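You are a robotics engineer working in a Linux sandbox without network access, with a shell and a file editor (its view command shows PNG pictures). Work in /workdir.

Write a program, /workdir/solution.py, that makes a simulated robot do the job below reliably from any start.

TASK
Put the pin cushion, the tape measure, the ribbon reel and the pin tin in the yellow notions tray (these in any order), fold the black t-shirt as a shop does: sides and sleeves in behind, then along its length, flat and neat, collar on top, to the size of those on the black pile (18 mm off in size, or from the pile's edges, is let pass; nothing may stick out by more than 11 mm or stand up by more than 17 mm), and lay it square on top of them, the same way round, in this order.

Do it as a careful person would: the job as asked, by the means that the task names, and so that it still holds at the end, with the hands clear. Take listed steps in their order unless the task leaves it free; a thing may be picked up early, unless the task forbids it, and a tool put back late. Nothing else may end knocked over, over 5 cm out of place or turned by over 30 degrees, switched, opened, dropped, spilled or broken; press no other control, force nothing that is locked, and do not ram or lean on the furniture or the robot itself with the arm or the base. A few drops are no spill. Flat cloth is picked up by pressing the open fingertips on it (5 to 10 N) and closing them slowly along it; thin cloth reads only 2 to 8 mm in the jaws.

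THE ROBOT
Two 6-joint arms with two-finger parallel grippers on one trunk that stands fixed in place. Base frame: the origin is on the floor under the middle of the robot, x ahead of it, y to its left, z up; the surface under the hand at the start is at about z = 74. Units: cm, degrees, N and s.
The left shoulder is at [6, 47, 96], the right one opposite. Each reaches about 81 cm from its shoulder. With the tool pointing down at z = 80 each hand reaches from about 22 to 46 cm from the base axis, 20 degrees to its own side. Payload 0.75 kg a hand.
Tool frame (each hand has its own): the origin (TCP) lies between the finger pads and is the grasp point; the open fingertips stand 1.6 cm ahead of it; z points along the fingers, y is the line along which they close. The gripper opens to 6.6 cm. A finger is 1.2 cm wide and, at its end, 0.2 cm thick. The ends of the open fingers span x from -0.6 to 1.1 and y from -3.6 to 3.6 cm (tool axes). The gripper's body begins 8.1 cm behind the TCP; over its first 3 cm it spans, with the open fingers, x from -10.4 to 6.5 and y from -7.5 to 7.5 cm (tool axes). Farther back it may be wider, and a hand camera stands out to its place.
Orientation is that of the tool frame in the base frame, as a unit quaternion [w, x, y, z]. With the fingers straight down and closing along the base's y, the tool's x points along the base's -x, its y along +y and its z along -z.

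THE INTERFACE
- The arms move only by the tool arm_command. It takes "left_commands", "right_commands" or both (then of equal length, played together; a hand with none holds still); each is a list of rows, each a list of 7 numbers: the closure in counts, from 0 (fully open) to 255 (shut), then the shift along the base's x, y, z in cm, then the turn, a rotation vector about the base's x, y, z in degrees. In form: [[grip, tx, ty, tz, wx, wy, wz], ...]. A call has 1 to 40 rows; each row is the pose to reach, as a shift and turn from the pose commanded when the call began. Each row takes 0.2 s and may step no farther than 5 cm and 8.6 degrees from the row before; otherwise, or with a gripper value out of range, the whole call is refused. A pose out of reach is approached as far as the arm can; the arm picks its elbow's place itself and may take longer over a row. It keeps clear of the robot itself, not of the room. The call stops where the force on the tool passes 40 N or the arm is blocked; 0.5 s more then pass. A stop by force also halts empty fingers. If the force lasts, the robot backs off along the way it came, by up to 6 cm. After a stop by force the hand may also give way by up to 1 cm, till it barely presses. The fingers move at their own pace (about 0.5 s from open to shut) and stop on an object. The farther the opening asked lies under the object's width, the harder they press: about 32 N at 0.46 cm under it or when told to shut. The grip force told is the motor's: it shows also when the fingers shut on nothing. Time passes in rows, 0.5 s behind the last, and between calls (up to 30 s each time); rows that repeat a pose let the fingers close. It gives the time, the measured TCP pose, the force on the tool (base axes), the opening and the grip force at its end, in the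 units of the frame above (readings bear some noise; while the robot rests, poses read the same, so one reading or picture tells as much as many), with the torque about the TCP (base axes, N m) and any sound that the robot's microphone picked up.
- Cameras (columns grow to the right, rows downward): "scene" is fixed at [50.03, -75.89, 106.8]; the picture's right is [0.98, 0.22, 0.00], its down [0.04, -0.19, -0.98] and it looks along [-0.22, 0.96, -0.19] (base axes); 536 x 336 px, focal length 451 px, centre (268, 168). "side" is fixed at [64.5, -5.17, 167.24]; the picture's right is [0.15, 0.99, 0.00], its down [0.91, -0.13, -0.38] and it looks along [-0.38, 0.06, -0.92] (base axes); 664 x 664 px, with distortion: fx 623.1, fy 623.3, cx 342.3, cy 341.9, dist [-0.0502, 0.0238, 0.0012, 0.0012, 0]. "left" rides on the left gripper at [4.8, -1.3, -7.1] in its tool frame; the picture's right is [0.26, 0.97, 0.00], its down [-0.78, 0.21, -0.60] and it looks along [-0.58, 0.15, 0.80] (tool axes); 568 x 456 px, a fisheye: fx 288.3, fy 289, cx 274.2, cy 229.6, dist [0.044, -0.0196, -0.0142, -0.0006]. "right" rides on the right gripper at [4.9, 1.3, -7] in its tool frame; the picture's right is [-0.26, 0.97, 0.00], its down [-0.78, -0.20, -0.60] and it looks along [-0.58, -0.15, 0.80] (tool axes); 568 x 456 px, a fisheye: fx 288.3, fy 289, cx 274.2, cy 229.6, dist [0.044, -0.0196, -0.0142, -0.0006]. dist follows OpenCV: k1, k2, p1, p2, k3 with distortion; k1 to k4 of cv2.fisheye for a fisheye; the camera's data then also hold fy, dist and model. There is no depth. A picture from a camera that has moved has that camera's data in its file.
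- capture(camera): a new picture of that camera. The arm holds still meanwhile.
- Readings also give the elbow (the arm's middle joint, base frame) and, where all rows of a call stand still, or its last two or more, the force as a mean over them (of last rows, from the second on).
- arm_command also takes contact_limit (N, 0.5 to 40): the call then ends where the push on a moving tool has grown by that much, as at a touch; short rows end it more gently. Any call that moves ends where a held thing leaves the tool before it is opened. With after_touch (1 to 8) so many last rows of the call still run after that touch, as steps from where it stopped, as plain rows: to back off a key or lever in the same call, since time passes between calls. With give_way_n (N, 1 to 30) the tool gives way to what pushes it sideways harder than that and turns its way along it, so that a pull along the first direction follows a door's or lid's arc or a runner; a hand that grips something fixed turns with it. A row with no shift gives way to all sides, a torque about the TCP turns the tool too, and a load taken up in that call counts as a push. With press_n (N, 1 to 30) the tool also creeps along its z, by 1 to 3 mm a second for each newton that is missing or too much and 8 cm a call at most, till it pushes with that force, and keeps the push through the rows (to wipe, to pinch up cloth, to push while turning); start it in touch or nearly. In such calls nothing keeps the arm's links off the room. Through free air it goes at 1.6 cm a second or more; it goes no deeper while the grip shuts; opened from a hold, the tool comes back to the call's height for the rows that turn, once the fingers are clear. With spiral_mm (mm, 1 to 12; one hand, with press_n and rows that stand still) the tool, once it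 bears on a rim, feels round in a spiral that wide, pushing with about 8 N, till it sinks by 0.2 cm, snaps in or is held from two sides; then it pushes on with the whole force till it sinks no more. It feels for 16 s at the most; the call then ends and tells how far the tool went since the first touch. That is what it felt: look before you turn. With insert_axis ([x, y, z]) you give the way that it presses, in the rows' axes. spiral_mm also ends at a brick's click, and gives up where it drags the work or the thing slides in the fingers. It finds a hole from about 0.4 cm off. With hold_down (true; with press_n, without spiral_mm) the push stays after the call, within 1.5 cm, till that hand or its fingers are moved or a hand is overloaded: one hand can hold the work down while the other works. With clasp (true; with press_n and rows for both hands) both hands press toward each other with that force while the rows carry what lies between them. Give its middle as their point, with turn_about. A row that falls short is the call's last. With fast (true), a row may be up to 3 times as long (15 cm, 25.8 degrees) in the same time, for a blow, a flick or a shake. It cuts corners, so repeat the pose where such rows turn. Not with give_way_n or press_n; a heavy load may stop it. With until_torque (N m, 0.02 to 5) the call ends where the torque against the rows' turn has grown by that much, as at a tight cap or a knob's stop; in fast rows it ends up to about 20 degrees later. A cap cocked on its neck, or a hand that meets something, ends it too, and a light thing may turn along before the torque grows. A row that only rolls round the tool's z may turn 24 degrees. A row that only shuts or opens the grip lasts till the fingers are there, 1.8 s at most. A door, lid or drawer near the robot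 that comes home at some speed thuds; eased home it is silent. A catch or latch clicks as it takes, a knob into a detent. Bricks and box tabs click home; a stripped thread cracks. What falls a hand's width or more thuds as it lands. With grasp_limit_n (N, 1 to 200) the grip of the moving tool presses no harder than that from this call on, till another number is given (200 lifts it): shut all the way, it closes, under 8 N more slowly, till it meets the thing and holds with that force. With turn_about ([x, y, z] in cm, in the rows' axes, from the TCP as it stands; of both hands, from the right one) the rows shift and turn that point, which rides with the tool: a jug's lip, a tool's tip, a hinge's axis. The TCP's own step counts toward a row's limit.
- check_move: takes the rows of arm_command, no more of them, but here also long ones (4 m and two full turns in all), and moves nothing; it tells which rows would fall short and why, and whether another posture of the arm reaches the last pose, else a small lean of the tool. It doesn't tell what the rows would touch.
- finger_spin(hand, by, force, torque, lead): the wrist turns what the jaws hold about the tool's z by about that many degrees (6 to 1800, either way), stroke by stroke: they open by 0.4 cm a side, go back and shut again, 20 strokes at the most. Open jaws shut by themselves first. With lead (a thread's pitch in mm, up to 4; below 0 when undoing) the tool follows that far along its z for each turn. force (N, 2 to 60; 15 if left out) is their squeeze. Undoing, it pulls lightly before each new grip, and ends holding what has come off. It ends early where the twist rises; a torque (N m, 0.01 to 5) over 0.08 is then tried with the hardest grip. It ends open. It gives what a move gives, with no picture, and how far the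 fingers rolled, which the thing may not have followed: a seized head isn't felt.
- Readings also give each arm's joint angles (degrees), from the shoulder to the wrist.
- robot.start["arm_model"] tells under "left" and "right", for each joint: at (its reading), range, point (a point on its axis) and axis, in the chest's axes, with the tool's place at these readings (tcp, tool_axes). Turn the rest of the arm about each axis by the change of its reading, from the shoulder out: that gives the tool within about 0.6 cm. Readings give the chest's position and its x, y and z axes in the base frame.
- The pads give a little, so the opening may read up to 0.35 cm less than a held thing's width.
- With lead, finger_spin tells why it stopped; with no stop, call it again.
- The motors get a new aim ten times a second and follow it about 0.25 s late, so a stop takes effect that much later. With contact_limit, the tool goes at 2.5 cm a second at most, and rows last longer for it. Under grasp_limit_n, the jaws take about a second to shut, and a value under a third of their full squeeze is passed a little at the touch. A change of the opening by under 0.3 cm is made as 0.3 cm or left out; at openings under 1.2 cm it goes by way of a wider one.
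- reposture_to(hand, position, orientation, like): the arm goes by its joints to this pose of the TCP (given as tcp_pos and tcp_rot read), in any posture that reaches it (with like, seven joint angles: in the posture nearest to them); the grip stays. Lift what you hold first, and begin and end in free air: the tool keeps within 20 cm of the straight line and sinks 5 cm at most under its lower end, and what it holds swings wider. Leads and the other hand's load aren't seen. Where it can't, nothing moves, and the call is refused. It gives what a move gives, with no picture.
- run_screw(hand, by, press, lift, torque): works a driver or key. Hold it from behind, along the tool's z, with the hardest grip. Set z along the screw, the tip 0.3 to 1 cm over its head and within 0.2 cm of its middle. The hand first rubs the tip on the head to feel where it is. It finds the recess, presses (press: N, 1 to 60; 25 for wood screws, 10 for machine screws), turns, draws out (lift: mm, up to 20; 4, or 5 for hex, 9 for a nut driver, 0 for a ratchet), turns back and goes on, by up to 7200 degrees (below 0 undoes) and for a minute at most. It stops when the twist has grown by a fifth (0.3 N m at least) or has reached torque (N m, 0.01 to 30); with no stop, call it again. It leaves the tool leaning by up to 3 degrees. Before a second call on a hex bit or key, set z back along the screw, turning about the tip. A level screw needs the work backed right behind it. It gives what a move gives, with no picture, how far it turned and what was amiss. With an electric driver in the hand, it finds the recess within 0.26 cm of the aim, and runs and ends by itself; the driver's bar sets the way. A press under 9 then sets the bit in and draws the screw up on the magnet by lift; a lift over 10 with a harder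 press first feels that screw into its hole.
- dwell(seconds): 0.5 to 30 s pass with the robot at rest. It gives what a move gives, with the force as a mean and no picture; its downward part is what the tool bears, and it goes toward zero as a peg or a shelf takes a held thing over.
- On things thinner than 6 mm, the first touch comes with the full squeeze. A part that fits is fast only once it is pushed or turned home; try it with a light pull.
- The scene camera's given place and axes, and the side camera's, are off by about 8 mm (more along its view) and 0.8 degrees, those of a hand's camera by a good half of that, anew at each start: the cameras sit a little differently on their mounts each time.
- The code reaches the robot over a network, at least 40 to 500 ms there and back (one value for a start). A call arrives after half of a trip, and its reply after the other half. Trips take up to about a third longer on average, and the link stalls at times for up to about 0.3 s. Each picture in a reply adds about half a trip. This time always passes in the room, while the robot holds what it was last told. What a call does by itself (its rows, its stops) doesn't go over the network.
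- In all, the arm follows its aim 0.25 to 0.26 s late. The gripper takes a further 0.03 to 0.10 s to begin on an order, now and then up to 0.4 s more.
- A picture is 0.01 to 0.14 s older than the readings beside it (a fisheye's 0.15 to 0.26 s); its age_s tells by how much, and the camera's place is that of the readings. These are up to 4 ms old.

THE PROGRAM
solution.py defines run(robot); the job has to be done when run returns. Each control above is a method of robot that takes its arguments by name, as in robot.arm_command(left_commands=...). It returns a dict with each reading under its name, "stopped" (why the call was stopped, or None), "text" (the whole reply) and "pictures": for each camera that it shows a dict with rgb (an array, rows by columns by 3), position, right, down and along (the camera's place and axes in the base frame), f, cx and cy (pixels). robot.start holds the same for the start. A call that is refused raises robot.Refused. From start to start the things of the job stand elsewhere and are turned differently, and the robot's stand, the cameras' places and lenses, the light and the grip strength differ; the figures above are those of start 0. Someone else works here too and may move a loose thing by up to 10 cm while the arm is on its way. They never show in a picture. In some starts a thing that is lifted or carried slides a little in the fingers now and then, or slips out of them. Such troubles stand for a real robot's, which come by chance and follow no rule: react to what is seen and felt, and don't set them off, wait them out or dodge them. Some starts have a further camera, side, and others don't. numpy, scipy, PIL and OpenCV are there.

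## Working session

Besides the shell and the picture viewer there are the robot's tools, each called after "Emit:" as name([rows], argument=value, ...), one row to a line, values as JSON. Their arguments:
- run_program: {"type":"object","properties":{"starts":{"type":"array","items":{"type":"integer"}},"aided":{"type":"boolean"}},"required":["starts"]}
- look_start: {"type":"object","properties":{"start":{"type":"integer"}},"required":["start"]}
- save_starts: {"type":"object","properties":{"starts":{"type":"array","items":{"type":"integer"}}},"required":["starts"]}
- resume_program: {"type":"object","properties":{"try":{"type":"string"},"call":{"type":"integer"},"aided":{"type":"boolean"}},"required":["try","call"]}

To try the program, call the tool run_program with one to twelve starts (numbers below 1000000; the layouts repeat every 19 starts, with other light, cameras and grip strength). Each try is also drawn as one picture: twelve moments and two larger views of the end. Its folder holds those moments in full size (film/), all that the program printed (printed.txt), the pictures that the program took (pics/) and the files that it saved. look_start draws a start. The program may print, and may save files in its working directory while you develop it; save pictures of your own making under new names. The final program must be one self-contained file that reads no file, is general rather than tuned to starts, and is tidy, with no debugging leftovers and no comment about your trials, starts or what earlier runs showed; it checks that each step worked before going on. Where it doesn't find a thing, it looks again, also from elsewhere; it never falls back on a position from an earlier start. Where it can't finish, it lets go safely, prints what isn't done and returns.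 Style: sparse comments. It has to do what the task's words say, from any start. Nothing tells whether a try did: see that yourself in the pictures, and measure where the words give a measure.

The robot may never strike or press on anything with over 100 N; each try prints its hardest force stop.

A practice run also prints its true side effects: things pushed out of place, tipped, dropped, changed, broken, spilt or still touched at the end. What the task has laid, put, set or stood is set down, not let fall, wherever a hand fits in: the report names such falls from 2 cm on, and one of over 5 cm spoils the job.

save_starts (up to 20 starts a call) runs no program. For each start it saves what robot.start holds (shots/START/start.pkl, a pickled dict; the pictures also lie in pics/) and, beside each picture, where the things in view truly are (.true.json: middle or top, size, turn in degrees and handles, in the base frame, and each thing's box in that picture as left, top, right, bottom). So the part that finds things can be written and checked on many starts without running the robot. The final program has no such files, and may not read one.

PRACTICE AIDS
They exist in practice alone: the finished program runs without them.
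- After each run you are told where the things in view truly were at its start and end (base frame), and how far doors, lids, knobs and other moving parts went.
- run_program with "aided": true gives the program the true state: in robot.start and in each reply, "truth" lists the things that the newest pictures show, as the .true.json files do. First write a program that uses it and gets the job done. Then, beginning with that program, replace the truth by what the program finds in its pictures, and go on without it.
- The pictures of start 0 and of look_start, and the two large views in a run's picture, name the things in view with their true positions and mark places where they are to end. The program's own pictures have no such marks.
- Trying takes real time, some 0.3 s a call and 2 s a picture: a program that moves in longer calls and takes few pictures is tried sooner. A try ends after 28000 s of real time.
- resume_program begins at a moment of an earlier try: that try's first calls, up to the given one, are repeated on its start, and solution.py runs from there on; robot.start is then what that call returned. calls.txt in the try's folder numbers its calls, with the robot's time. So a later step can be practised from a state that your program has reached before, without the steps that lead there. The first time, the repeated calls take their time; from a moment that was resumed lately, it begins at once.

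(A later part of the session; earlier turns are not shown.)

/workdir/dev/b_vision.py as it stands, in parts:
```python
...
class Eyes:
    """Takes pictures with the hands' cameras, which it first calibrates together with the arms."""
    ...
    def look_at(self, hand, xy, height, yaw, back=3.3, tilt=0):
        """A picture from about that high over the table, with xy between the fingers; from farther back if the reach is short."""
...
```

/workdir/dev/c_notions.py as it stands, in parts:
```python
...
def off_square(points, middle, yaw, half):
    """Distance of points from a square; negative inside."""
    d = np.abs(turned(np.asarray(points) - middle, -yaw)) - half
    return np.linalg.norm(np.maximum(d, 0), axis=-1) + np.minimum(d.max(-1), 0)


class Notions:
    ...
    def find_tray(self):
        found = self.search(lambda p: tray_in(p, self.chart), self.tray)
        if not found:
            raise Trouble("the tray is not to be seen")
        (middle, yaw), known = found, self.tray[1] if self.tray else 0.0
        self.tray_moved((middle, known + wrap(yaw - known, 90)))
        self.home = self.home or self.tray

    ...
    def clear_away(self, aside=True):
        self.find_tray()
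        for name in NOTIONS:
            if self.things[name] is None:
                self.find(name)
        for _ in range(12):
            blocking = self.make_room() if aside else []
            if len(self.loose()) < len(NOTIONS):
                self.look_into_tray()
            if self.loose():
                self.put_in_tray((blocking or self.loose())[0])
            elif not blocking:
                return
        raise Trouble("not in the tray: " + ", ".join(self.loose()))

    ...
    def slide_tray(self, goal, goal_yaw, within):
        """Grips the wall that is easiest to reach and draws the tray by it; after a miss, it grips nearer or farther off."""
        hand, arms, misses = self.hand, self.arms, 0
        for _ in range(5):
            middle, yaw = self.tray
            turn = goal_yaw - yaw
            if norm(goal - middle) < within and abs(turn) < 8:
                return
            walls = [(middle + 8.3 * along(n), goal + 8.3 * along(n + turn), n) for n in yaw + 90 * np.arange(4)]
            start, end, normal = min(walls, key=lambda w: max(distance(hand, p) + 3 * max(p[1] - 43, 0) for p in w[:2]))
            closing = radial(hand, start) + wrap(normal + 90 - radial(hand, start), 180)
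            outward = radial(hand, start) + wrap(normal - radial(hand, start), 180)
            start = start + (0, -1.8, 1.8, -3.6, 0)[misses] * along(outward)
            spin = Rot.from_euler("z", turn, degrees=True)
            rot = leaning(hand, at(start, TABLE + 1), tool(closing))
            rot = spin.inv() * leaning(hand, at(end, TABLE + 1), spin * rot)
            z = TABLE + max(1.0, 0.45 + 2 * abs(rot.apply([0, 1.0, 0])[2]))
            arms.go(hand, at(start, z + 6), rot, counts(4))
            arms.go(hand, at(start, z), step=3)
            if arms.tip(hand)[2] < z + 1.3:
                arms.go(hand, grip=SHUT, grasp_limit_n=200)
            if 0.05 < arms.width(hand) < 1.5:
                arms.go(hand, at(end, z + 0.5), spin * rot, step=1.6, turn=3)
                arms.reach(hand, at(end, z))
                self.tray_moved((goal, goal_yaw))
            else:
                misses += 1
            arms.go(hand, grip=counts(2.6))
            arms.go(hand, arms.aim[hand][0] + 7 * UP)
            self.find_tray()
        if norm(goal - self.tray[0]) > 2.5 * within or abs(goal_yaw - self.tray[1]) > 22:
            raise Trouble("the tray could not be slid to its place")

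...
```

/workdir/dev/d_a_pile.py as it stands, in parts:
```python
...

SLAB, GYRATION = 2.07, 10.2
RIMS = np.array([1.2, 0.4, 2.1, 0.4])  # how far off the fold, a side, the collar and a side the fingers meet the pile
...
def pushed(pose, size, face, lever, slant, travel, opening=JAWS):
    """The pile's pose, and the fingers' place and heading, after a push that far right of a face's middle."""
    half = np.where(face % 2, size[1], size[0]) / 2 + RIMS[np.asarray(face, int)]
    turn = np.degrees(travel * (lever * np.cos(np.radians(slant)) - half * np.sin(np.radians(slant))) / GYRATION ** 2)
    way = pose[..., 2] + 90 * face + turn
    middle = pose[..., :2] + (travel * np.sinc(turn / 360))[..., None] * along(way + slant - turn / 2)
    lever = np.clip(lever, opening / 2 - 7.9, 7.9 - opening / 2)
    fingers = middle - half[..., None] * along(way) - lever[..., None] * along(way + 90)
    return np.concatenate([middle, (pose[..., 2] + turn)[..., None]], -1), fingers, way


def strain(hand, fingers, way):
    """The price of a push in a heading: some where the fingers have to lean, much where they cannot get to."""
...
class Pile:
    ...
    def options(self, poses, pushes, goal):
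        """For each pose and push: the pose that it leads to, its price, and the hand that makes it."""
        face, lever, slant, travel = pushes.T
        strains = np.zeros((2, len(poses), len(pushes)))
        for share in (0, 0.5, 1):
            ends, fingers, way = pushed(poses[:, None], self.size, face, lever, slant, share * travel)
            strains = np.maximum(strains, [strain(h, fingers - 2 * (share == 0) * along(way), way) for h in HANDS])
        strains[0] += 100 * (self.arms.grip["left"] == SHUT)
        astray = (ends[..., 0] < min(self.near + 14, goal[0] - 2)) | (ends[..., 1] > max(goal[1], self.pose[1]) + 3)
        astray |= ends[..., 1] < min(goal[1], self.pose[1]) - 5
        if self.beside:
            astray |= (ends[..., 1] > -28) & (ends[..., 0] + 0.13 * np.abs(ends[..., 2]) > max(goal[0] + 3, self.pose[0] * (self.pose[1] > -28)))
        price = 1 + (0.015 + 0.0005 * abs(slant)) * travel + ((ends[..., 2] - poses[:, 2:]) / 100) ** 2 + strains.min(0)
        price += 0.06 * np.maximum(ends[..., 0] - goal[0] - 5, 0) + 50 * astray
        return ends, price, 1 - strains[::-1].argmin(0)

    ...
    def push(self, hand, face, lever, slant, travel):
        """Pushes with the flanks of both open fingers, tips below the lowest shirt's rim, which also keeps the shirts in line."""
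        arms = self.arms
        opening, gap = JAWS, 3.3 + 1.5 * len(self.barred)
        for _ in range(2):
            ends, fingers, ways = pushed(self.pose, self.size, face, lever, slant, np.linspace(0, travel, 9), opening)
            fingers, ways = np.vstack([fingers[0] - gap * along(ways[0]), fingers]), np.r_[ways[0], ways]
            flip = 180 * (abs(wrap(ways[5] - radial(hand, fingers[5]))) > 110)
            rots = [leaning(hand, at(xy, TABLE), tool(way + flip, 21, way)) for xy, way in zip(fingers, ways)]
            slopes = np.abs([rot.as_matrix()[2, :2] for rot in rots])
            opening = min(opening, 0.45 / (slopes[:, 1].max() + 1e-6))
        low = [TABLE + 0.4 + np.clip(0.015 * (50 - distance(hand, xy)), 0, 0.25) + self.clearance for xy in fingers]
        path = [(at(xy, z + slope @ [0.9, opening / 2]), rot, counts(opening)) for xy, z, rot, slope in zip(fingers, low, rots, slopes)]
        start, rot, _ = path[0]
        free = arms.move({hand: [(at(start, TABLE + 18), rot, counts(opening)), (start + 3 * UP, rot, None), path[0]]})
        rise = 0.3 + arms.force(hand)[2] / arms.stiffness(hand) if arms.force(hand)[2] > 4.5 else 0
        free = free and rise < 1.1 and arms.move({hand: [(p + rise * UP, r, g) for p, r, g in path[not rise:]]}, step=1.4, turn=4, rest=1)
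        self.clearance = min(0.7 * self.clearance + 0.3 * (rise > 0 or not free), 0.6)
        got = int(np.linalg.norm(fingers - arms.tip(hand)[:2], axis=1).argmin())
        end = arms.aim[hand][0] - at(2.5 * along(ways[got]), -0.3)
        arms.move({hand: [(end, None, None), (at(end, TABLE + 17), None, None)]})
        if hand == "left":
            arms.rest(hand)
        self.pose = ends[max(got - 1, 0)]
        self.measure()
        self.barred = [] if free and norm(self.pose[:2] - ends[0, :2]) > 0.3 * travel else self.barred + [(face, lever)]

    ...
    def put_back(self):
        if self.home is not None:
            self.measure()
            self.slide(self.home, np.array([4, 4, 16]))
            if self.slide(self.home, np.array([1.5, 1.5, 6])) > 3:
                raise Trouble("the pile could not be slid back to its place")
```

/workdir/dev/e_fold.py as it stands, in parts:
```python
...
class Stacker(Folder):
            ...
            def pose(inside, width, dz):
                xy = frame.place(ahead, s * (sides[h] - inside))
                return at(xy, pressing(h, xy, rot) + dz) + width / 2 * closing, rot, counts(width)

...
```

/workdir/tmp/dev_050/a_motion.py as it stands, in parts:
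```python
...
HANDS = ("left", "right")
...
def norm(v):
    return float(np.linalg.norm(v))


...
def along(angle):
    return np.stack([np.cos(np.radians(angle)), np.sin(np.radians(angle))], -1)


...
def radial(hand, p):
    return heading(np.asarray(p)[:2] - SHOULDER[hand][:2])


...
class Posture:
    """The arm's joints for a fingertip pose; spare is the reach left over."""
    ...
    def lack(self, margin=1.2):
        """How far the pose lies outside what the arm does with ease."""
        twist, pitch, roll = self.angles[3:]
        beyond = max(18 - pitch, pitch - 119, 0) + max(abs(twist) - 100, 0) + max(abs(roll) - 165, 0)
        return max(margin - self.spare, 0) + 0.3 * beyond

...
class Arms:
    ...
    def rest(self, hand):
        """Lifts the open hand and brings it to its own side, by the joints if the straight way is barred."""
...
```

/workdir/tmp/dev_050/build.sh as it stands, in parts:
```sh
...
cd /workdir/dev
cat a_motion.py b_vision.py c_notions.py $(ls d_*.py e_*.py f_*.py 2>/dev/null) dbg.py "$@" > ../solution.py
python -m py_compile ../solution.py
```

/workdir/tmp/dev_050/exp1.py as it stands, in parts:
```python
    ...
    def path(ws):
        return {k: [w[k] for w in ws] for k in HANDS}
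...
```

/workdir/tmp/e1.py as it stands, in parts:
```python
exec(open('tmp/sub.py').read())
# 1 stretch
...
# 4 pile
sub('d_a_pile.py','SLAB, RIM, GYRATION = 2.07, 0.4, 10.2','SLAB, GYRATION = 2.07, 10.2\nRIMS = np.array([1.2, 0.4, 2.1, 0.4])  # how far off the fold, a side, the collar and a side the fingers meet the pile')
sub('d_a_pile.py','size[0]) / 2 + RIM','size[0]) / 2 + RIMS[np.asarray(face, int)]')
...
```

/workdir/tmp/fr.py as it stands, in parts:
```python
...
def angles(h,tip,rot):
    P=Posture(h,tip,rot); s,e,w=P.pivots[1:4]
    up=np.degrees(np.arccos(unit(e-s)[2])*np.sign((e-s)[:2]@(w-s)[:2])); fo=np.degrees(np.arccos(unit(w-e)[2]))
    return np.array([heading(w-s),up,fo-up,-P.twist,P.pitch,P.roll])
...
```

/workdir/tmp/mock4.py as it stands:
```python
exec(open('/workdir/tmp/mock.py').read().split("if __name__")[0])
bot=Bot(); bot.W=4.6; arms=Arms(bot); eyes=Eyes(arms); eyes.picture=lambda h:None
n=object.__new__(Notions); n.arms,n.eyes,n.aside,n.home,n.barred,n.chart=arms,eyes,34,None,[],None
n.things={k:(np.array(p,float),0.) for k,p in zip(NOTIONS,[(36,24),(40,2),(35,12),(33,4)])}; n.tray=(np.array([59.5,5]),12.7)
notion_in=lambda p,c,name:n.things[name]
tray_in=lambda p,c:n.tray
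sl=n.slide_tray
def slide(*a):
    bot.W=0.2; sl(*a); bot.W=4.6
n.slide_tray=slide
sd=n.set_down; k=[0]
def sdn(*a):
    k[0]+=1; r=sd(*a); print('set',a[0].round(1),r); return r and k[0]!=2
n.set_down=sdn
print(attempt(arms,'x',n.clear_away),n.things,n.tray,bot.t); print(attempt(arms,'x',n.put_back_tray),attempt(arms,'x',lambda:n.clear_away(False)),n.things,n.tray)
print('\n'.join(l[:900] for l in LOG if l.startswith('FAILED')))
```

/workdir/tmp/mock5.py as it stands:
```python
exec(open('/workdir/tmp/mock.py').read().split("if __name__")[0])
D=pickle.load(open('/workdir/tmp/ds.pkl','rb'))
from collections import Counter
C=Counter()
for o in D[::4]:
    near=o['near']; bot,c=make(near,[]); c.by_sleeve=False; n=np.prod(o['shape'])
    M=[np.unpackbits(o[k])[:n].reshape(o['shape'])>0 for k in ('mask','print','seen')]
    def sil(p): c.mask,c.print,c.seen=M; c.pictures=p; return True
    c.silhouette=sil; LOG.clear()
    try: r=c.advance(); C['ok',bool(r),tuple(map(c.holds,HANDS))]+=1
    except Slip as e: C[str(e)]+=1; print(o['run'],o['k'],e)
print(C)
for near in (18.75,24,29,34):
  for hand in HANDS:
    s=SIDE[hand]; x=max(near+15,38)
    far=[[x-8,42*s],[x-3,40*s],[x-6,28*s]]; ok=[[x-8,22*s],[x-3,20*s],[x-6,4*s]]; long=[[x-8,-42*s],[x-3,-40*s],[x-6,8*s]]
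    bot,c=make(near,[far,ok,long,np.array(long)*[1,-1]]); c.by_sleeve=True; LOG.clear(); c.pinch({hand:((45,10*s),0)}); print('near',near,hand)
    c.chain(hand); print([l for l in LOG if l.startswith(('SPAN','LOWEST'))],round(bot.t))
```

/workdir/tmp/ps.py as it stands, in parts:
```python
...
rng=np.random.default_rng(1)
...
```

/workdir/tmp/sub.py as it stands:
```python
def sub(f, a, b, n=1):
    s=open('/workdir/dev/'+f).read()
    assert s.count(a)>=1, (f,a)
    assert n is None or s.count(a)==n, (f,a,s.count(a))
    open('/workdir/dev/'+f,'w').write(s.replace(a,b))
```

View /workdir/tmp/a.png

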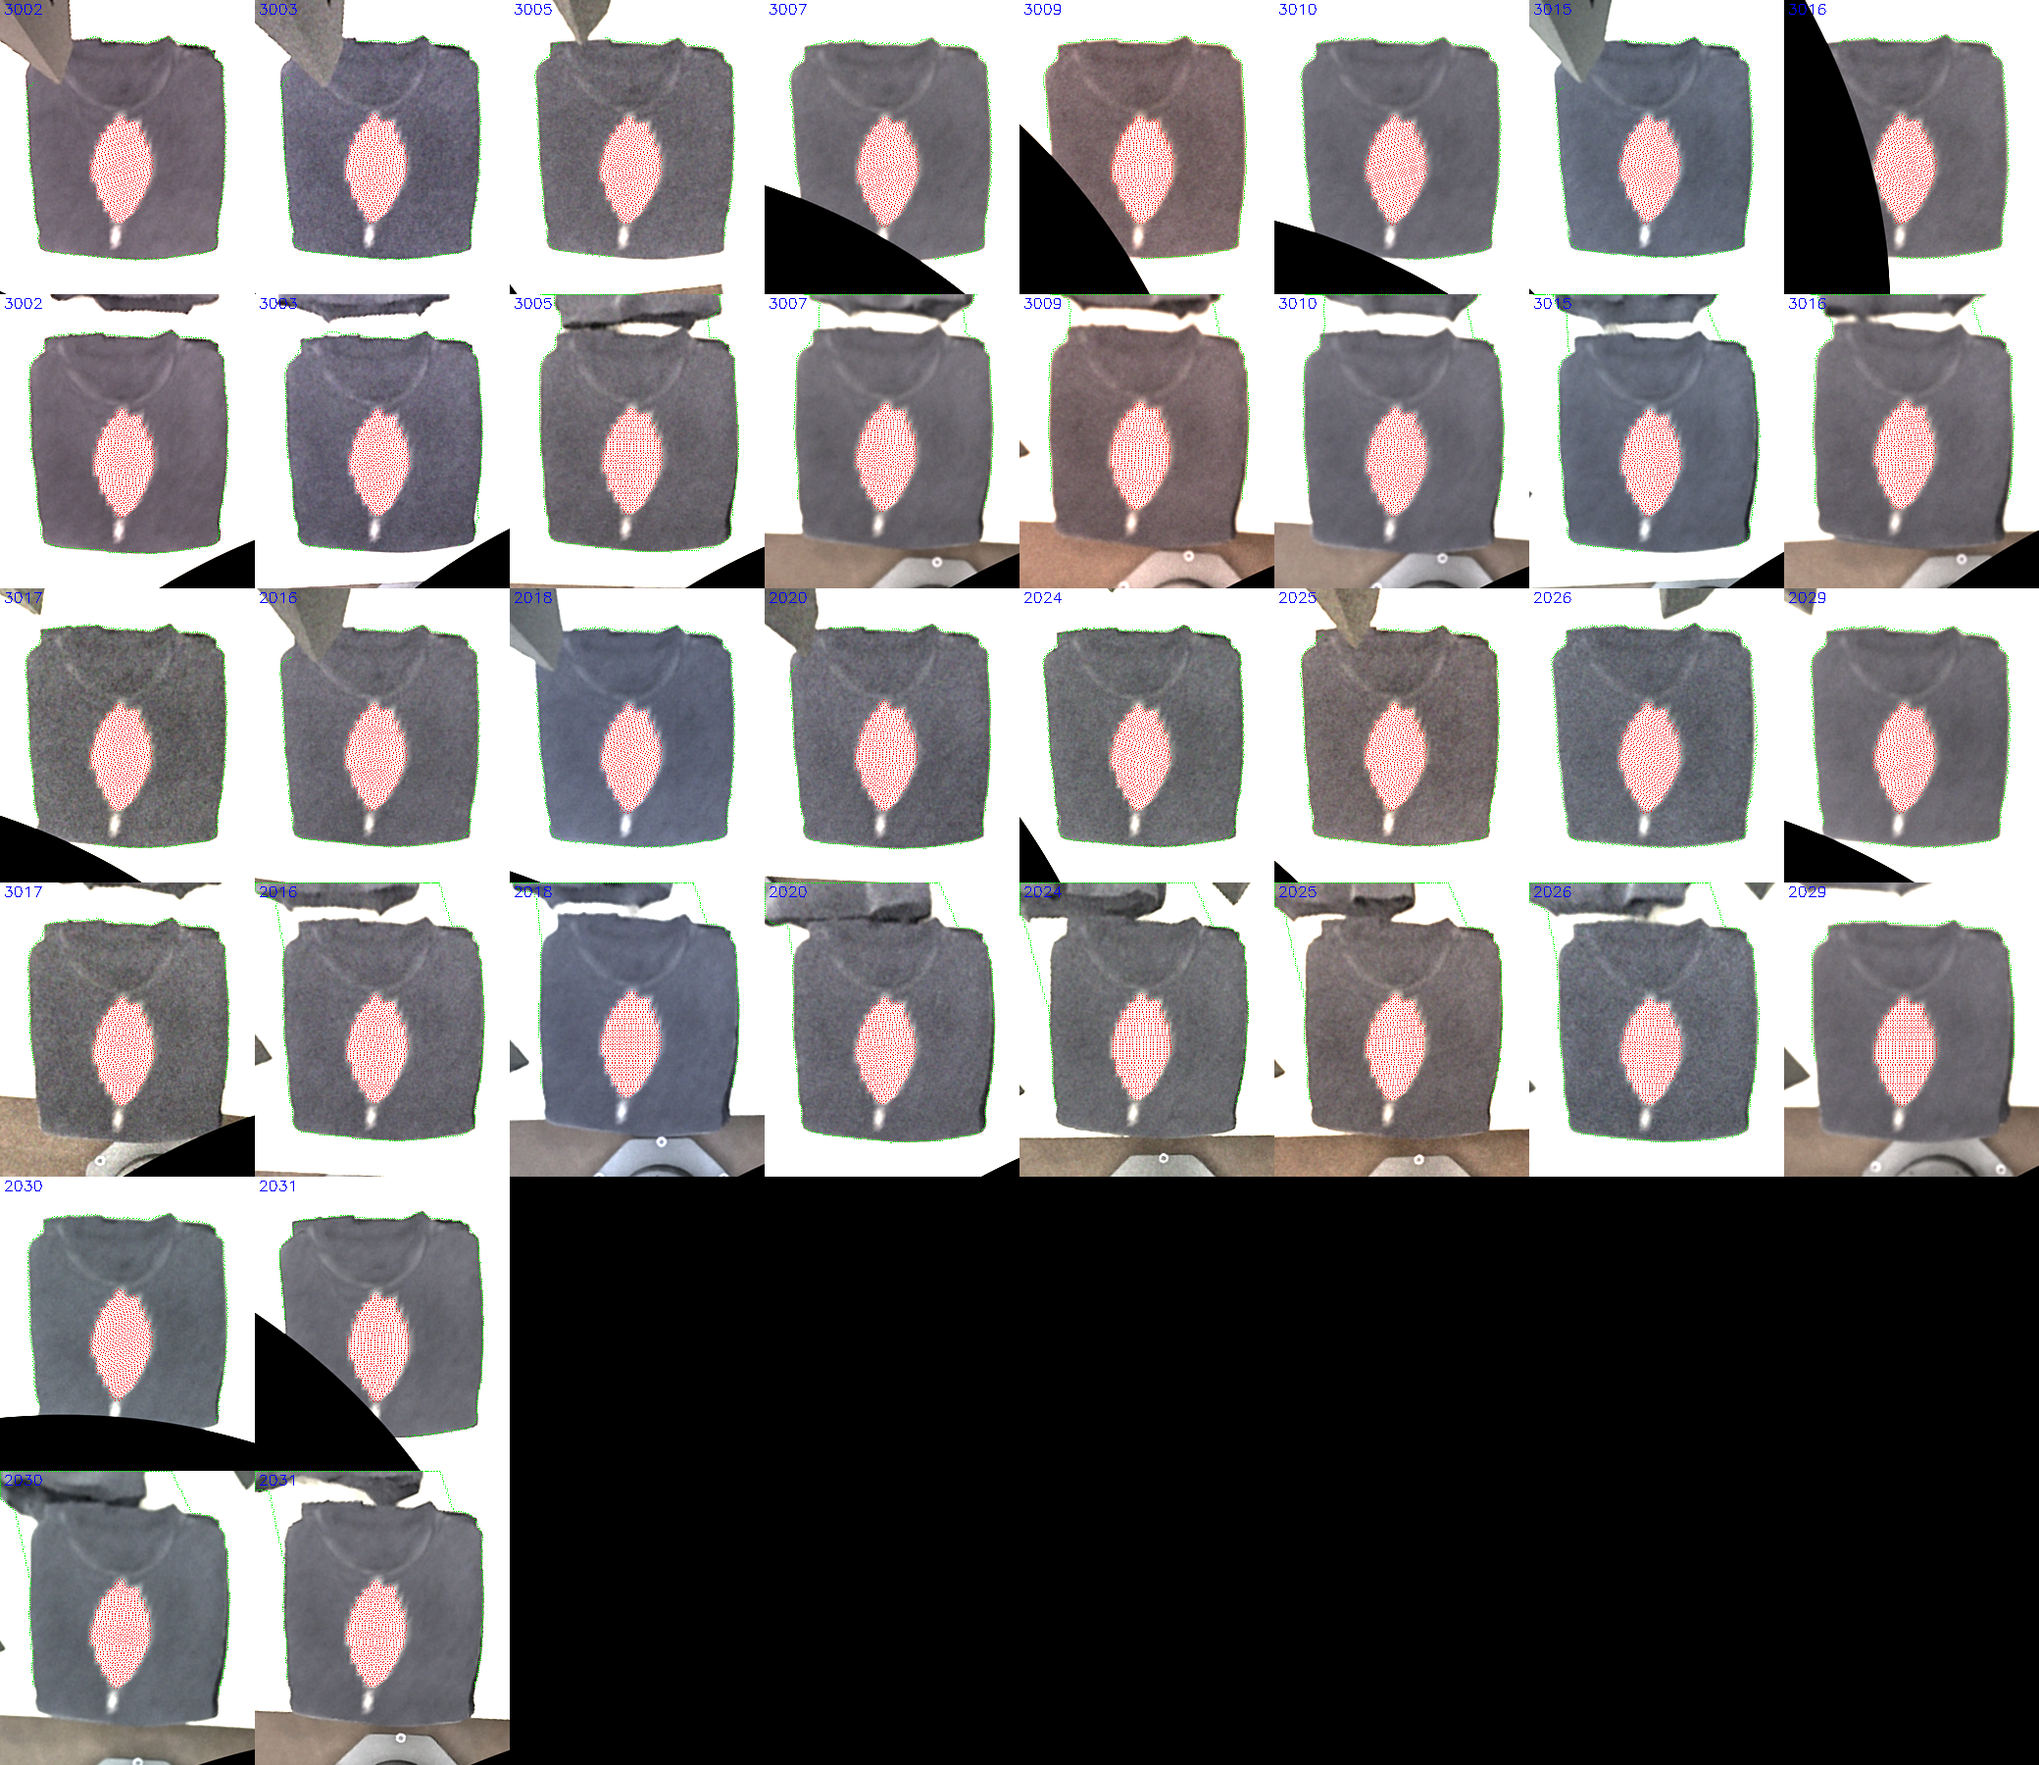

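```bash
cd /workdir; cat > tmp/e2.py <<'E'
exec(open('tmp/sub.py').read())
sub('d_a_pile.py','SLAB, GYRATION = 2.07, 10.2','SLAB, GYRATION, SKID = 2.07, 10.2, 0.45')
sub('d_a_pile.py','''    return np.concatenate([middle, (pose''','''    middle -= (SKID * travel * np.sin(np.radians(slant)))[..., None] * along(way + 90)
    return np.concatenate([middle, (pose''')
sub('d_a_pile.py','''            strains = np.maximum(strains, [strain(h, fingers - 2 * (share == 0) * along(way), way) for h in HANDS])
''','''            if share == 0:
                fingers = fingers - 2 * along(way)
                strains += 50 * (off_square(fingers, *self.beside) < 4) if self.beside else 0
            strains = np.maximum(strains, [strain(h, fingers, way) for h in HANDS])
''')
sub('d_a_pile.py','np.array([1.5, 1.5, 6])) > 3:','np.array([2, 2, 8])) > 2.2:')
sub('c_notions.py','(0, -1.8, 1.8, -3.6, 0)[misses]','(0, -1.3, 1.3, -2.8, 0, 0)[misses]')
sub('c_notions.py','''        for _ in range(5):
            middle, yaw = self.tray''','''        for _ in range(6):
            middle, yaw = self.tray''')
sub('c_notions.py','''            else:
                misses += 1
''','')
sub('c_notions.py','''            self.find_tray()
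        if norm(goal''','''            self.find_tray()
            misses = misses + 1 if norm(self.tray[0] - middle) < 2.5 < norm(goal - middle) else 0
        if norm(goal''')
E
python tmp/e2.py && dev/build.sh; cat tmp/ps.py; cat dev/build.sh; cat tmp/ins.py
```

```text
exec(open('tmp/ld.py').read())
import json
log=lambda *a:0
near_by={0:18.75, 1:23.25, 2:23.5, 3:24, 4:29.25, 5:28.6, 6:24, 7:29.5, 8:29, 9:24.25, 10:28.75, 11:29, 12:23.75, 13:23.6, 14:28.75, 15:29.5, 16:34, 17:30, 18:24.25}
P={}
import re
for d in sorted(glob.glob('runs/0[34]*')):
    if not os.path.exists(d+'/log.txt'): continue
    t=open(d+'/log.txt').read()
    m=re.search(r'PILE (\[.*?\])',t); k=int(d.split('start')[1].split('_')[0]) if 'start' in d else None
    if m and k is not None and 'RESUME' not in t:
        v=eval(m[1])
        if len(v)==3 and v[1]<-35: P[k]=tuple(v)
P[14]=(62,-70,35); P[33]=(64,-60,25); P[17]=(64,-62,-30); P[36]=(57,-76,5);P[52]=(60,-71,170);P[71]=(60,-71,-80)
P[2028]=(60,-71,22)
rng=np.random.default_rng(1)
class A: grip={'left':0,'right':0}
class Sim(Pile):
    def measure(s): s.pose=s.true+rng.normal(0,[.25,.25,.7])
    def push(s,hand,face,lever,slant,travel):
        ends,fingers,ways=pushed(s.pose,s.size,face,lever,slant,np.linspace(0,travel,9))
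        r=np.linalg.norm(np.vstack([fingers,fingers[0]-3*along(ways[0])])-SHOULDER[hand][:2],axis=1).max()
        rel=abs(wrap(ways[0]-radial(hand,fingers[0])))
        s.rec.append('%s%d/%.0f/%.0f:%.0f%s'%(hand[0],face,lever,travel,r,'!'*int(r>63 and rel>110)))
        t=max(travel+rng.normal(-.2,.6),0)
        e=pushed(s.true,s.size,face,lever+rng.normal(0,.5),slant*.7,np.array(t))[0]; e[2]+= (ends[-1,2]-s.pose[2]-(e[2]-s.true[2]))*.7*(slant!=0)
        s.true=e; s.measure()
todo=sorted(P,key=lambda k:-distance('right',P[k]))[int(sys.argv[1]):int(sys.argv[2])]
for k in todo:
    p=Sim(A,None,near_by[k%19],P[k]); p.true=np.array(P[k],float); p.rec=[]; p.home=p.pose.copy(); p.beside=((67,0),0,np.array([12,10]))
    t0=time.time(); a=p.slide(p.station,np.array([1.7,2.2,8])); r1=p.rec+[str(np.round(p.true-p.station,1))]; p.rec=[]; p.beside=None
    p.slide(p.home,np.array([4,4,16])); b=p.slide(p.home,np.array([1.5,1.5,6]))
    print(k,k%19,np.round(P[k]),'r %.0f'%distance('right',P[k]),'| %.1f'%a,len(r1),' '.join(r1),'| %.1f'%b,np.round(p.true-p.home,1),len(p.rec),' '.join(p.rec),'%.0fs'%(time.time()-t0),flush=True)
#!/bin/sh
cd /workdir/dev
cat a_motion.py b_vision.py c_notions.py $(ls d_*.py e_*.py f_*.py 2>/dev/null) dbg.py "$@" > ../solution.py
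python -m py_compile ../solution.py
exec(open('tmp/ld.py').read())
import re
side_shot=lambda *a:0
def log(*a): print(*[_fmt(x) for x in a],end=' ')
for d in sorted(glob.glob('runs/049*')):
    t=open(d+'/log.txt').read()
    if 'ONPILE' not in t: continue
    k=int(re.findall(r'#(\d+) pic right',t[:t.index('ONPILE')])[-1]); P=pics(d)[k]; top=eval(re.search(r'TOP (\[.*?\])',t)[1]); near=float(re.search(r'table (\S+)',t)[1])
    class E: look=lambda s,p:[P]
    c=object.__new__(Stacker); c.pile=Pile(None,E(),near,top); c.arms=None
    print(d,end=' ')
    try: c.inspect(Frame(top,top[2])); print('ok')
    except Slip as e: print('REJECT')
```

```bash
cd /workdir; python - <<'E'
s=open('tmp/ps.py').read()
s=s.replace("runs/0[34]*","runs/0[345]*").replace("e=pushed(s.true,s.size,face,lever+rng.normal(0,.5),slant*.7,np.array(t))[0]; e[2]+= (ends[-1,2]-s.pose[2]-(e[2]-s.true[2]))*.7*(slant!=0)",
"e=pushed(s.true,s.size,face,lever+rng.normal(0,.5),slant,np.array(t))[0]; e[:2]+=along(ways[4]+90)*t*rng.normal(-.03*(face==1),.045)")
s=s.replace("[1.5,1.5,6]","[2,2,8]").replace("P[k]=tuple(v)","P[k%19+1900]=tuple(v)")
open('tmp/ps.py','w').write(s)
s=open('tmp/ins.py').read().replace("runs/049*","runs/0[45][09]*").replace("class E: look=lambda s,p:[P]","class E: look_at=lambda s,*a:P")
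open('tmp/ins.py','w').write(s)
E
(python tmp/ps.py 0 10 > tmp/p1.txt 2>&1 &  python tmp/ps.py 10 30 > tmp/p2.txt 2>&1; wait); cat tmp/p1.txt tmp/p2.txt; python tmp/ins.py
```

```text
14 14 [ 62 -70  35] r 61 | 0.5 10 r2/5/7:68! r0/7/9:62 r0/7/15:65 r0/0/15:60 r1/-5/15:64! r2/-5/5:62 r1/0/15:41 r1/-2/12:45 r1/-2/5:46 [0.7 0.3 3.5] | 0.7 [-0.4  0.7 -3.8] 4 l3/7/12:60 r3/0/21:56 r3/-2/28:56 r3/5/12:49 27s
17 17 [ 64 -62 -30] r 60 | 0.9 7 r3/2/5:63 r1/7/15:64 r1/2/15:64! r1/7/12:61 r1/-7/15:52 r1/0/15:48 [-0.1  0.9  5.9] | 1.2 [1.8 0.6 4. ] 5 l3/7/12:60 r3/-7/16:60 r0/-5/28:59 r0/2/16:50 r3/5/2:63! 21s
33 14 [ 64 -60  25] r 59 | 0.9 6 r1/-5/12:65! r1/2/12:63 r1/2/15:64! r1/-2/15:56 r1/-5/15:46 [ 0.5 -1.   5.4] | 0.4 [ 0.2  0.  -3. ] 4 r3/5/21:63 r3/-2/28:52 r3/-5/16:57 r0/2/2:52 10s
52 14 [ 60 -71 170] r 59 | 1.1 8 r3/2/15:66! r3/-5/15:60 r0/-7/15:64! r1/-7/9:59 r1/-5/12:45 r1/-5/15:44 r1/5/2:52 [1.6 0.2 3.6] | 0.8 [-1.2 -0.5 -3.9] 5 l3/5/12:60 r3/0/28:58 r2/0/28:63 r2/7/9:36 r2/7/9:48 26s
71 14 [ 60 -71 -80] r 59 | 0.5 7 r2/-5/15:66! r2/2/15:65! r2/2/15:63! r2/0/15:63! r1/2/12:41 r1/0/12:48 [ 0.8 -0.5  1.5] | 0.7 [ 1.7  0.1 -2. ] 5 l3/7/12:60 r3/-2/16:56 r3/-5/21:56 r0/-7/9:46 r0/-2/21:57 20s
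2028 14 [ 60 -71  22] r 59 | 1.0 7 r1/-5/15:67! r1/2/15:63 r1/-2/15:58 r1/-7/12:47 r1/-2/5:36 r1/0/15:48 [ 1.   0.7 -2.3] | 0.2 [-0.3  0.2  1.3] 5 l3/7/12:59 r3/-5/21:59 r3/0/21:48 r3/-5/6:49 r3/0/16:52 16s
1914 14 [ 60. -71.  22.] r 59 | 0.8 6 r1/-5/15:67! r1/2/15:62 r1/-5/15:56 r1/-2/15:46 r1/0/15:47 [ 1.2 -0.6 -1.8] | 0.6 [-0.6 -0.6  2. ] 4 l3/5/16:64 r3/0/28:53 r3/2/12:41 r3/0/16:51 12s
36 17 [ 57 -76   5] r 59 | 1.1 7 r1/-5/9:64! r1/7/15:64 r1/2/15:59 r1/-7/15:46 r1/-2/12:38 r1/0/12:47 [-0.9 -0.5  6.1] | 0.5 [ 1.2 -0.3 -1.4] 5 r3/5/28:63 r3/-7/9:58 r3/0/28:54 r3/-5/12:57 r3/2/3:52 18s
1907 7 [ 56. -74.  -3.] r 57 | 0.9 9 r1/0/15:64! r1/2/15:61 r1/5/15:53 r1/-2/15:41 r1/-7/2:36 r1/2/15:48 l3/2/3:52 r1/2/3:49 [ 0.8 -0.5 -1.4] | 0.7 [-0.5  0.9 -2.7] 5 l3/5/16:65 r3/-2/28:56 r3/-2/6:56 r3/2/28:56 r0/2/3:47 15s
1905 5 [ 60. -62. -14.] r 56 | 0.7 7 r1/7/15:62 r1/2/15:59 r1/2/7:54 r1/-5/15:47 r1/-2/7:40 r1/0/7:47 [ 0.1 -1.3  4.3] | 1.0 [ 2.  -0.4 -0.3] 5 r3/5/21:63! r3/0/16:51 r3/0/28:59 r1/-7/3:58 r3/0/4:60 11s
1917 17 [ 60. -60.   2.] r 56 | 1.1 7 r1/2/15:63 r1/0/15:61 r1/-5/15:47 r1/0/12:42 r1/-5/9:44 r1/0/3:48 [ 0.9  1.3 -2.9] | 0.9 [ 1.5 -0.4  2.8] 4 l3/7/16:64 r3/0/28:55 r3/0/16:51 r3/-7/4:59 9s
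1916 16 [ 61. -54. -29.] r 55 | 0.2 7 r3/7/5:58 r1/7/15:60 r1/2/15:59 r1/-2/15:47 r1/0/12:48 r1/-5/3:47 [ 0.1 -0.3  0.2] | 0.6 [-0.7  1.   2.7] 4 l3/7/16:66 r3/-5/28:59 r3/5/6:52 r0/-2/12:44 13s
1908 8 [ 58. -60. -17.] r 54 | 1.0 6 r1/7/15:61 r1/2/15:62 r1/-5/15:51 r1/-5/9:35 r1/2/12:47 [ 0.3 -0.6 -6.7] | 0.7 [ 0.7 -0.  -0.5] 6 l3/7/16:64 r3/0/28:50 r3/-5/16:56 r3/-7/2:58 r0/-2/2:42 r0/-2/2:42 11s
1915 15 [ 58. -55.  -9.] r 53 | 0.6 6 r1/7/15:59 r1/5/15:60 r1/0/12:48 r1/0/9:45 r1/0/9:47 [ 0.7  0.1 -3.2] | 0.6 [-0.7  0.5 -2.8] 3 l3/7/16:64 r3/2/16:50 r3/-2/28:56 7s
1910 10 [ 56. -61.  16.] r 52 | 0.5 6 r1/0/15:60 r1/2/15:55 r1/0/15:49 r1/-2/15:43 r1/2/3:49 [ 0.6  0.2 -0.9] | 0.6 [-1.1  0.2  3.3] 4 l3/7/12:60 r3/0/16:56 r3/-2/6:50 r3/0/28:47 11s
1909 9 [ 57. -42. -25.] r 51 | 0.7 5 r2/-5/15:64! r2/5/12:57 r1/2/12:43 r1/2/15:46 [ 0.7 -1.  -1.6] | 0.5 [ 0.5  0.9 -1.8] 3 l3/2/12:60 r3/0/28:55 r0/-7/12:45 6s
1904 4 [ 55. -58. -13.] r 50 | 0.5 6 r1/7/15:57 r1/5/15:55 r1/-7/9:44 r1/0/7:40 r1/-5/15:44 [-0.6  0.1 -0.8] | 0.6 [ 0.7 -0.1  3.9] 5 l3/7/16:64 r3/-2/16:53 r3/0/16:53 r3/-7/12:54 r3/-7/2:57 8s
1911 11 [ 50. -65.  -5.] r 47 | 0.3 7 r1/7/15:57 r1/-2/15:47 r1/-2/12:35 r1/-2/7:35 r1/2/12:48 r1/-5/5:43 [-0.2 -0.8  1. ] | 0.5 [ 0.2  0.3 -4.4] 3 r3/5/28:64! r3/-2/28:51 r3/-2/9:51 11s
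1912 12 [ 47. -64.  31.] r 44 | 0.4 6 r1/-2/15:55 r1/0/15:42 r1/-2/15:38 r1/-7/12:40 r1/2/5:49 [-0.4  0.2  1.9] | 0.5 [ 0.4  0.6 -0.6] 4 l3/2/9:56 r3/0/28:60 r3/0/21:42 r3/7/4:33 9s
1913 13 [ 47. -55.   9.] r 42 | 0.7 5 r1/2/15:50 r1/-2/15:42 r1/-2/9:38 r1/-5/15:43 [-0.1 -1.7 -1.1] | 0.5 [-1.  -0.3 -0.2] 5 l3/2/9:57 r3/0/28:57 r3/5/16:37 r0/2/2:30 r3/-2/2:40 6s
1918 18 [ 43. -65.  -1.] r 41 | 1.0 8 r1/0/15:48 r1/2/15:42 r1/0/7:41 r1/2/15:42 r1/-7/5:36 r1/-5/7:40 r1/7/3:49 [ 0.4 -0.9 -6. ] | 1.1 [-2.1  0.4 -5.1] 4 l3/5/9:57 r3/0/28:60 r3/-2/16:44 r3/5/12:35 12s
1900 0 [ 44. -60. -16.] r 40 | 0.5 6 r1/2/15:48 r1/-2/15:44 r1/-5/15:37 r1/-7/7:35 r1/-2/12:47 [0.  1.1 3.5] | 0.3 [-0.6  0.2 -1.6] 5 l3/2/12:58 r3/-2/21:57 r3/5/9:43 r3/0/21:42 r1/5/2:47 8s
1903 3 [ 39. -69.  -7.] r 40 | 0.8 9 r1/2/15:49 r1/0/12:42 r1/0/15:32 r1/-2/15:35 r2/5/2:59 r2/5/2:59 r2/2/2:58 r1/2/12:49 [ 0.2 -0.   6.8] | 0.7 [1.  1.2 0.3] 5 l3/2/12:60 r3/-2/21:58 r3/2/6:45 r3/2/28:39 r2/0/3:57 12s
1901 1 [ 43. -56.  -4.] r 38 | 0.3 8 r1/0/9:42 r1/5/15:45 r1/-5/3:39 r1/-2/12:38 r1/2/12:47 r1/-7/5:43 r1/-5/2:44 [-0.3  0.2  0.7] | 0.9 [1.2 1.3 1.2] 4 l3/2/12:59 r3/0/21:54 r3/-5/21:47 r2/0/2:56 9s
1902 2 [ 41. -56.   8.] r 36 | 1.0 6 r1/0/15:43 r1/0/12:35 r1/-2/15:36 r2/2/3:58 r1/5/12:49 [ 1.1  0.3 -8.2] | 0.7 [-1.3  0.7 -0.2] 6 l3/2/9:56 r3/0/28:58 r2/0/6:57 r3/0/16:39 r1/5/3:44 r3/2/2:31 6s
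1906 6 [ 39. -46.   3.] r 33 | 1.1 5 r1/0/15:36 r1/-5/12:33 r1/0/15:46 r1/0/2:48 [ 1.4 -0.5  0.9] | 0.2 [0.2 0.4 2.1] 4 l3/-2/16:64 r3/2/28:52 r3/7/2:34 r2/-5/2:53 3sTraceback (most recent call last):
  File "/workdir/tmp/ins.py", line 8, in <module>
    k=int(re.findall(r'#(\d+) pic right',t[:t.index('ONPILE')])[-1]); P=pics(d)[k]; top=eval(re.search(r'TOP (\[.*?\])',t)[1]); near=float(re.search(r'table (\S+)',t)[1])
                                                                                                                                           ~~~~~~~~~~~~~~~~~~~~~~~~~~~^^^
TypeError: 'NoneType' object is not subscriptable
```

```bash
cd /workdir; sed -i "s#glob.glob('runs/0\[45\]\[09\]\*')#glob.glob('runs/049*')+glob.glob('runs/050*')#" tmp/ins.py; python tmp/ins.py; (python tmp/mock3.py 2>&1 | tail -12 | cut -c1-200 > tmp/m3.txt & python tmp/mock4.py 2>&1 | tail -12 | cut -c1-200 > tmp/m4.txt; python tmp/mock5.py 2>&1 | tail -12 | cut -c1-200 > tmp/m5.txt; wait); tail -12 tmp/m3.txt tmp/m4.txt tmp/m5.txt
```

```text
runs/049_start2016 ONPILE [-0.63, -0.19] -0.83 [22.63, 20.81] 0.86 [-2.39, -0.31] ok
runs/049_start2018 ONPILE [-0.45, 0.19] -0.63 [21.25, 20.7] 0.55 [-3.0, -0.19] ok
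runs/049_start2020 ONPILE [-0.44, -0.38] 1.36 [22.48, 20.62] 1.14 [-2.51, -1.98] ok
runs/049_start2024 ONPILE [-0.22, -0.55] 2.1 [22.23, 19.99] 0.73 [-1.99, -0.27] ok
runs/049_start2025 ONPILE [-0.3, -0.62] 2.68 [21.8, 20.16] 0.94 [-2.38, -0.75] ok
runs/049_start2026 ONPILE [-0.63, -0.18] -1.63 [22.61, 20.79] 0.71 [-3.34, 1.01] ok
runs/049_start2029 ONPILE [-0.34, 0.16] -0.37 [21.75, 21.4] 0.73 [-2.11, 0.82] ok
runs/049_start2030 ONPILE [-0.15, 0.68] 3.72 [22.81, 20.96] 0.71 [-2.58, -1.01] ok
runs/049_start2031 ONPILE [0.07, -0.23] 6.81 [23.48, 21.55] 2.2 [-0.36, -0.79] REJECT
runs/050_start3002 ONPILE [-1.09, 0.71] -1.98 [22.95, 20.7] 0.71 [-3.99, 0.5] ok
runs/050_start3003 ONPILE [-0.57, 0.53] -0.84 [21.82, 20.55] 0.82 [-2.97, 0.18] ok
runs/050_start3005 ONPILE [0.24, 0.52] -0.64 [23.46, 20.67] 1.17 [-1.82, 0.65] ok
runs/050_start3007 ONPILE [-0.18, 0.77] 1.52 [22.6, 21.31] 1.12 [-2.38, 0.51] ok
runs/050_start3009 ONPILE [-0.01, 0.47] -0.87 [23.22, 21.28] 1.06 [-2.14, 1.09] ok
runs/050_start3010 ONPILE [-0.29, 0.47] -0.86 [21.98, 20.95] 0.8 [-2.35, 0.41] ok
runs/050_start3015 ONPILE [-0.54, 0.36] -3.39 [22.8, 21.01] 0.9 [-2.74, 0.16] ok
runs/050_start3016 ONPILE [0.11, -0.15] -1.74 [23.83, 20.51] 0.82 [-1.82, 0.7] ok
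runs/050_start3017 ONPILE [-0.08, 0.59] 1.93 [23.03, 22.05] 1.01 [-1.72, 0.01] ok
tail: option used in invalid context -- 1
```

```bash
cd /workdir; for f in m3 m4 m5; do echo == $f; cat tmp/$f.txt; done; python - <<'E'
exec(open('tmp/ld.py').read())
class A:
    pass
e=Eyes(None)
def look(poses):
    (h,(p,r)),=poses.items(); print(h,p.round(1),'tilt %.0f'%np.degrees(np.arccos(-r.as_matrix()[2,2])),'lack %.1f'%Posture(h,p,r).lack(),Posture(h,p,r).angles.round()); return [0]
e.look=look
for xy in [(64.3,8.8),(68.5,17.7),(64,40),(36,30),(31,11),(46,0),(72,12)]:
    xy=np.array(xy,float); print(xy,end=' '); e.look_at('left',xy,30,radial('left',xy)+20); print('     ',end=' '); e.look_at('left',xy,36,-5)
for xy in [(38,-2),(42.5,-2),(60,-71),(64,-60),(39,-46),(38,-25)]:
    xy=np.array(xy,float); print(xy,end=' '); e.look_at('right',xy,46,radial('right',xy)-10,7,-5)
for xy in [(40,0),(50,2),(60,0),(50,-25)]:
    xy=np.array(xy,float); print(xy,end=' '); e.look_at('right',xy,38,10)
E
```

```text
== m3
  LACK left 0.9 [51.  8. 87.] [[-102.0, 49.0, -101.0], [-103.0, 49.0, -102.0], [-50.0, 62.0, 3.0]] ['slip_out', 'move', '<genexpr>']
  LACK right 2.5 [ 50. -14.  85.] [[108.0, 52.0, 92.0], [108.0, 51.0, 92.0], [52.0, 59.0, -9.0]] ['slip_out', 'move', '<genexpr>']
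True True
0 315 [ 50.  -59.4  12.9] 7
TOUCH left 58.59 -0.65 0.74
TOUCH right 58.84 0.0 0.35
AHEAD [1.45, 0.0]
TOUCH left 44.51 0.0 0.8
TOUCH right 44.58 0.57 -0.2
TOUCH left 50.74 0.0 0.62
TOUCH right 50.58 0.32 -0.41
TAKE -27 [[-7.8, 6.45], [-7.8, -6.45]] [0.6, 0.6]
== m4
set [67.6 30.6 75.2] True
set [67.5 37.4 74.9] True
set [40.1  1.9 74.5] True
set [60.6 30.6 74.9] True
set [67.5 37.4 75.1] True
set [60.6 37.4 75. ] True
True {'pin cushion': (array([67.4, 30.6]), 0.0), 'tape measure': (array([60.6, 30.6]), 0.0), 'ribbon reel': (array([67.4, 37.4]), 0.0), 'pin tin': (array([60.6, 37.4]), 0.0)} (array([64, 34]), -3.5527
True True {'pin cushion': (array([63.56429454,  2.43065965]), 12.700000000000003), 'tape measure': (array([56.93065965,  0.93570546]), 12.700000000000003), 'ribbon reel': (array([62.06934035,  9.06429

== m5
near 24 left
['LOWEST right [33.0, 28.1]', 'LOWEST right [33.0, 4.1]', 'SPAN 23.36', 'LOWEST left [33.0, 8.0]', 'SPAN 53.58'] 56
near 24 right
['LOWEST left [33.0, -28.0]', 'LOWEST left [33.0, -4.0]', 'SPAN 22.86', 'LOWEST right [33.0, -7.9]', 'SPAN 53.58'] 61
near 29 left
['LOWEST right [38.0, 28.1]', 'LOWEST right [38.0, 4.1]', 'SPAN 25.73', 'LOWEST left [38.0, 8.0]', 'SPAN 56.4'] 56
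near 29 right
['LOWEST left [38.0, -28.0]', 'LOWEST left [38.0, -4.0]', 'SPAN 25.4', 'LOWEST right [38.0, -7.9]', 'SPAN 56.41'] 61
near 34 left
['LOWEST right [43.0, 28.1]', 'LOWEST right [43.0, 4.1]', 'SPAN 28.65', 'LOWEST left [43.0, 8.0]', 'SPAN 59.79'] 56
near 34 right
['LOWEST left [43.0, -28.0]', 'LOWEST left [43.0, -4.0]', 'SPAN 28.67', 'LOWEST right [43.0, -7.9]', 'SPAN 59.8'] 61
[64.3  8.8] left [56.9 12.3 93.6] tilt 14 lack 0.0 [-34.  60.  23.   0.  83. -21.]
      left [54.9 13.1 99.2] tilt 16 lack 0.0 [-35.  51.  29.   0.  83. -30.]
[68.5 17.7] left [60.7 20.1 93.6] tilt 14 lack 0.0 [-26.  58.  28.   0.  80. -21.]
      left [58.6 21.1 99.1] tilt 16 lack 0.0 [-26.  48.  35.   0.  81. -21.]
[64. 40.] left [60.8 39.3 95. ] tilt nan lack 0.0 [ -8.  57.  26.   0.  97. -21.]
      left [ 58.9  40.5 100.7] tilt 4 lack 0.0 [-7. 47. 33.  0. 96. -2.]
[36. 30.] left [32.7 30.5 95. ] tilt nan lack 0.0 [-32.   6. 103.   0.  71. -22.]
      left [ 32.7  30.3 101. ] tilt nan lack 0.0 [-32.   3.  94.   0.  82. -27.]
[31. 11.] left [28.3 12.9 95. ] tilt nan lack 0.0 [-57.  23.  82.   0.  75. -22.]
      left [ 27.7  11.3 101. ] tilt nan lack 0.0 [-59.  23.  70.   0.  87. -54.]
[46.  0.] left [42.2  2.7 94.7] tilt 4 lack 0.0 [-51.  58.  24.   0.  94. -21.]
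      left [ 40.3   3.1 100.4] tilt 8 lack 0.0 [-52.  50.  29.   0.  93. -47.]
[72. 12.] left [62.  16.  92.3] tilt 22 lack 0.0 [-29.  58.  32.   0.  68. -21.]
      left [60.  16.9 97.9] tilt 22 lack 0.0 [-29.  51.  34.   1.  73. -24.]
[38. -2.] right [ 31.5  -9.  110.4] tilt 1 lack 0.0 [ 56.  37.  30.   1. 114.  11.]
[42.5 -2. ] right [ 34.8  -9.6 110.1] tilt 1 lack 0.0 [ 52.  39.  27.   1. 112.  11.]
[ 60. -71.] right [ 49.5 -65.  109.7] tilt 3 lack 0.0 [-23.  36.  34.   1. 107.  11.]
[ 64. -60.] right [ 52.6 -56.2 109.7] tilt 3 lack 0.0 [-12.  37.  32.   1. 108.  11.]
[ 39. -46.] right [ 32.1 -45.  111. ] tilt 5 lack 0.0 [  4.  -3.  81.   1. 106.  12.]
[ 38. -25.] right [ 31.6 -27.9 111. ] tilt 5 lack 0.0 [ 36.   8.  70.   1. 107.  12.]
[40.  0.] right [ 35.6  -2.2 102.8] tilt 4 lack 0.0 [ 57.  50.  23.  -0. 103.  47.]
[50.  2.] right [ 42.8  -3.  101.8] tilt 12 lack 0.0 [50. 51. 23. -0. 93. 40.]
[60.  0.] right [ 50.1  -6.4 100.7] tilt 18 lack 0.0 [43. 52. 26. -1. 84. 33.]
[ 50. -25.] right [ 46.8 -25.6 103. ] tilt 0 lack 0.0 [28. 32. 53.  0. 95. 18.]<stdin>:6: RuntimeWarning: invalid value encountered in arccos
```

```bash
cd /workdir; python - <<'E'
exec(open('tmp/sub.py').read())
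sub('d_a_pile.py','''        start, rot, _ = path[0]
''','''        start, rot, _ = path[0]
        if hand == "left":
            arms.rest("right")
''')
E
dev/build.sh; rm -rf tmp/dev_051; cp -r dev tmp/dev_051; python tmp/mock3.py 2>&1 | grep -v LACK | tail -4
```

```text
TOUCH right 44.58 0.57 -0.2
TOUCH left 50.74 0.0 0.62
TOUCH right 50.58 0.32 -0.41
TAKE -27 [[-7.8, 6.45], [-7.8, -6.45]] [0.6, 0.6]
```

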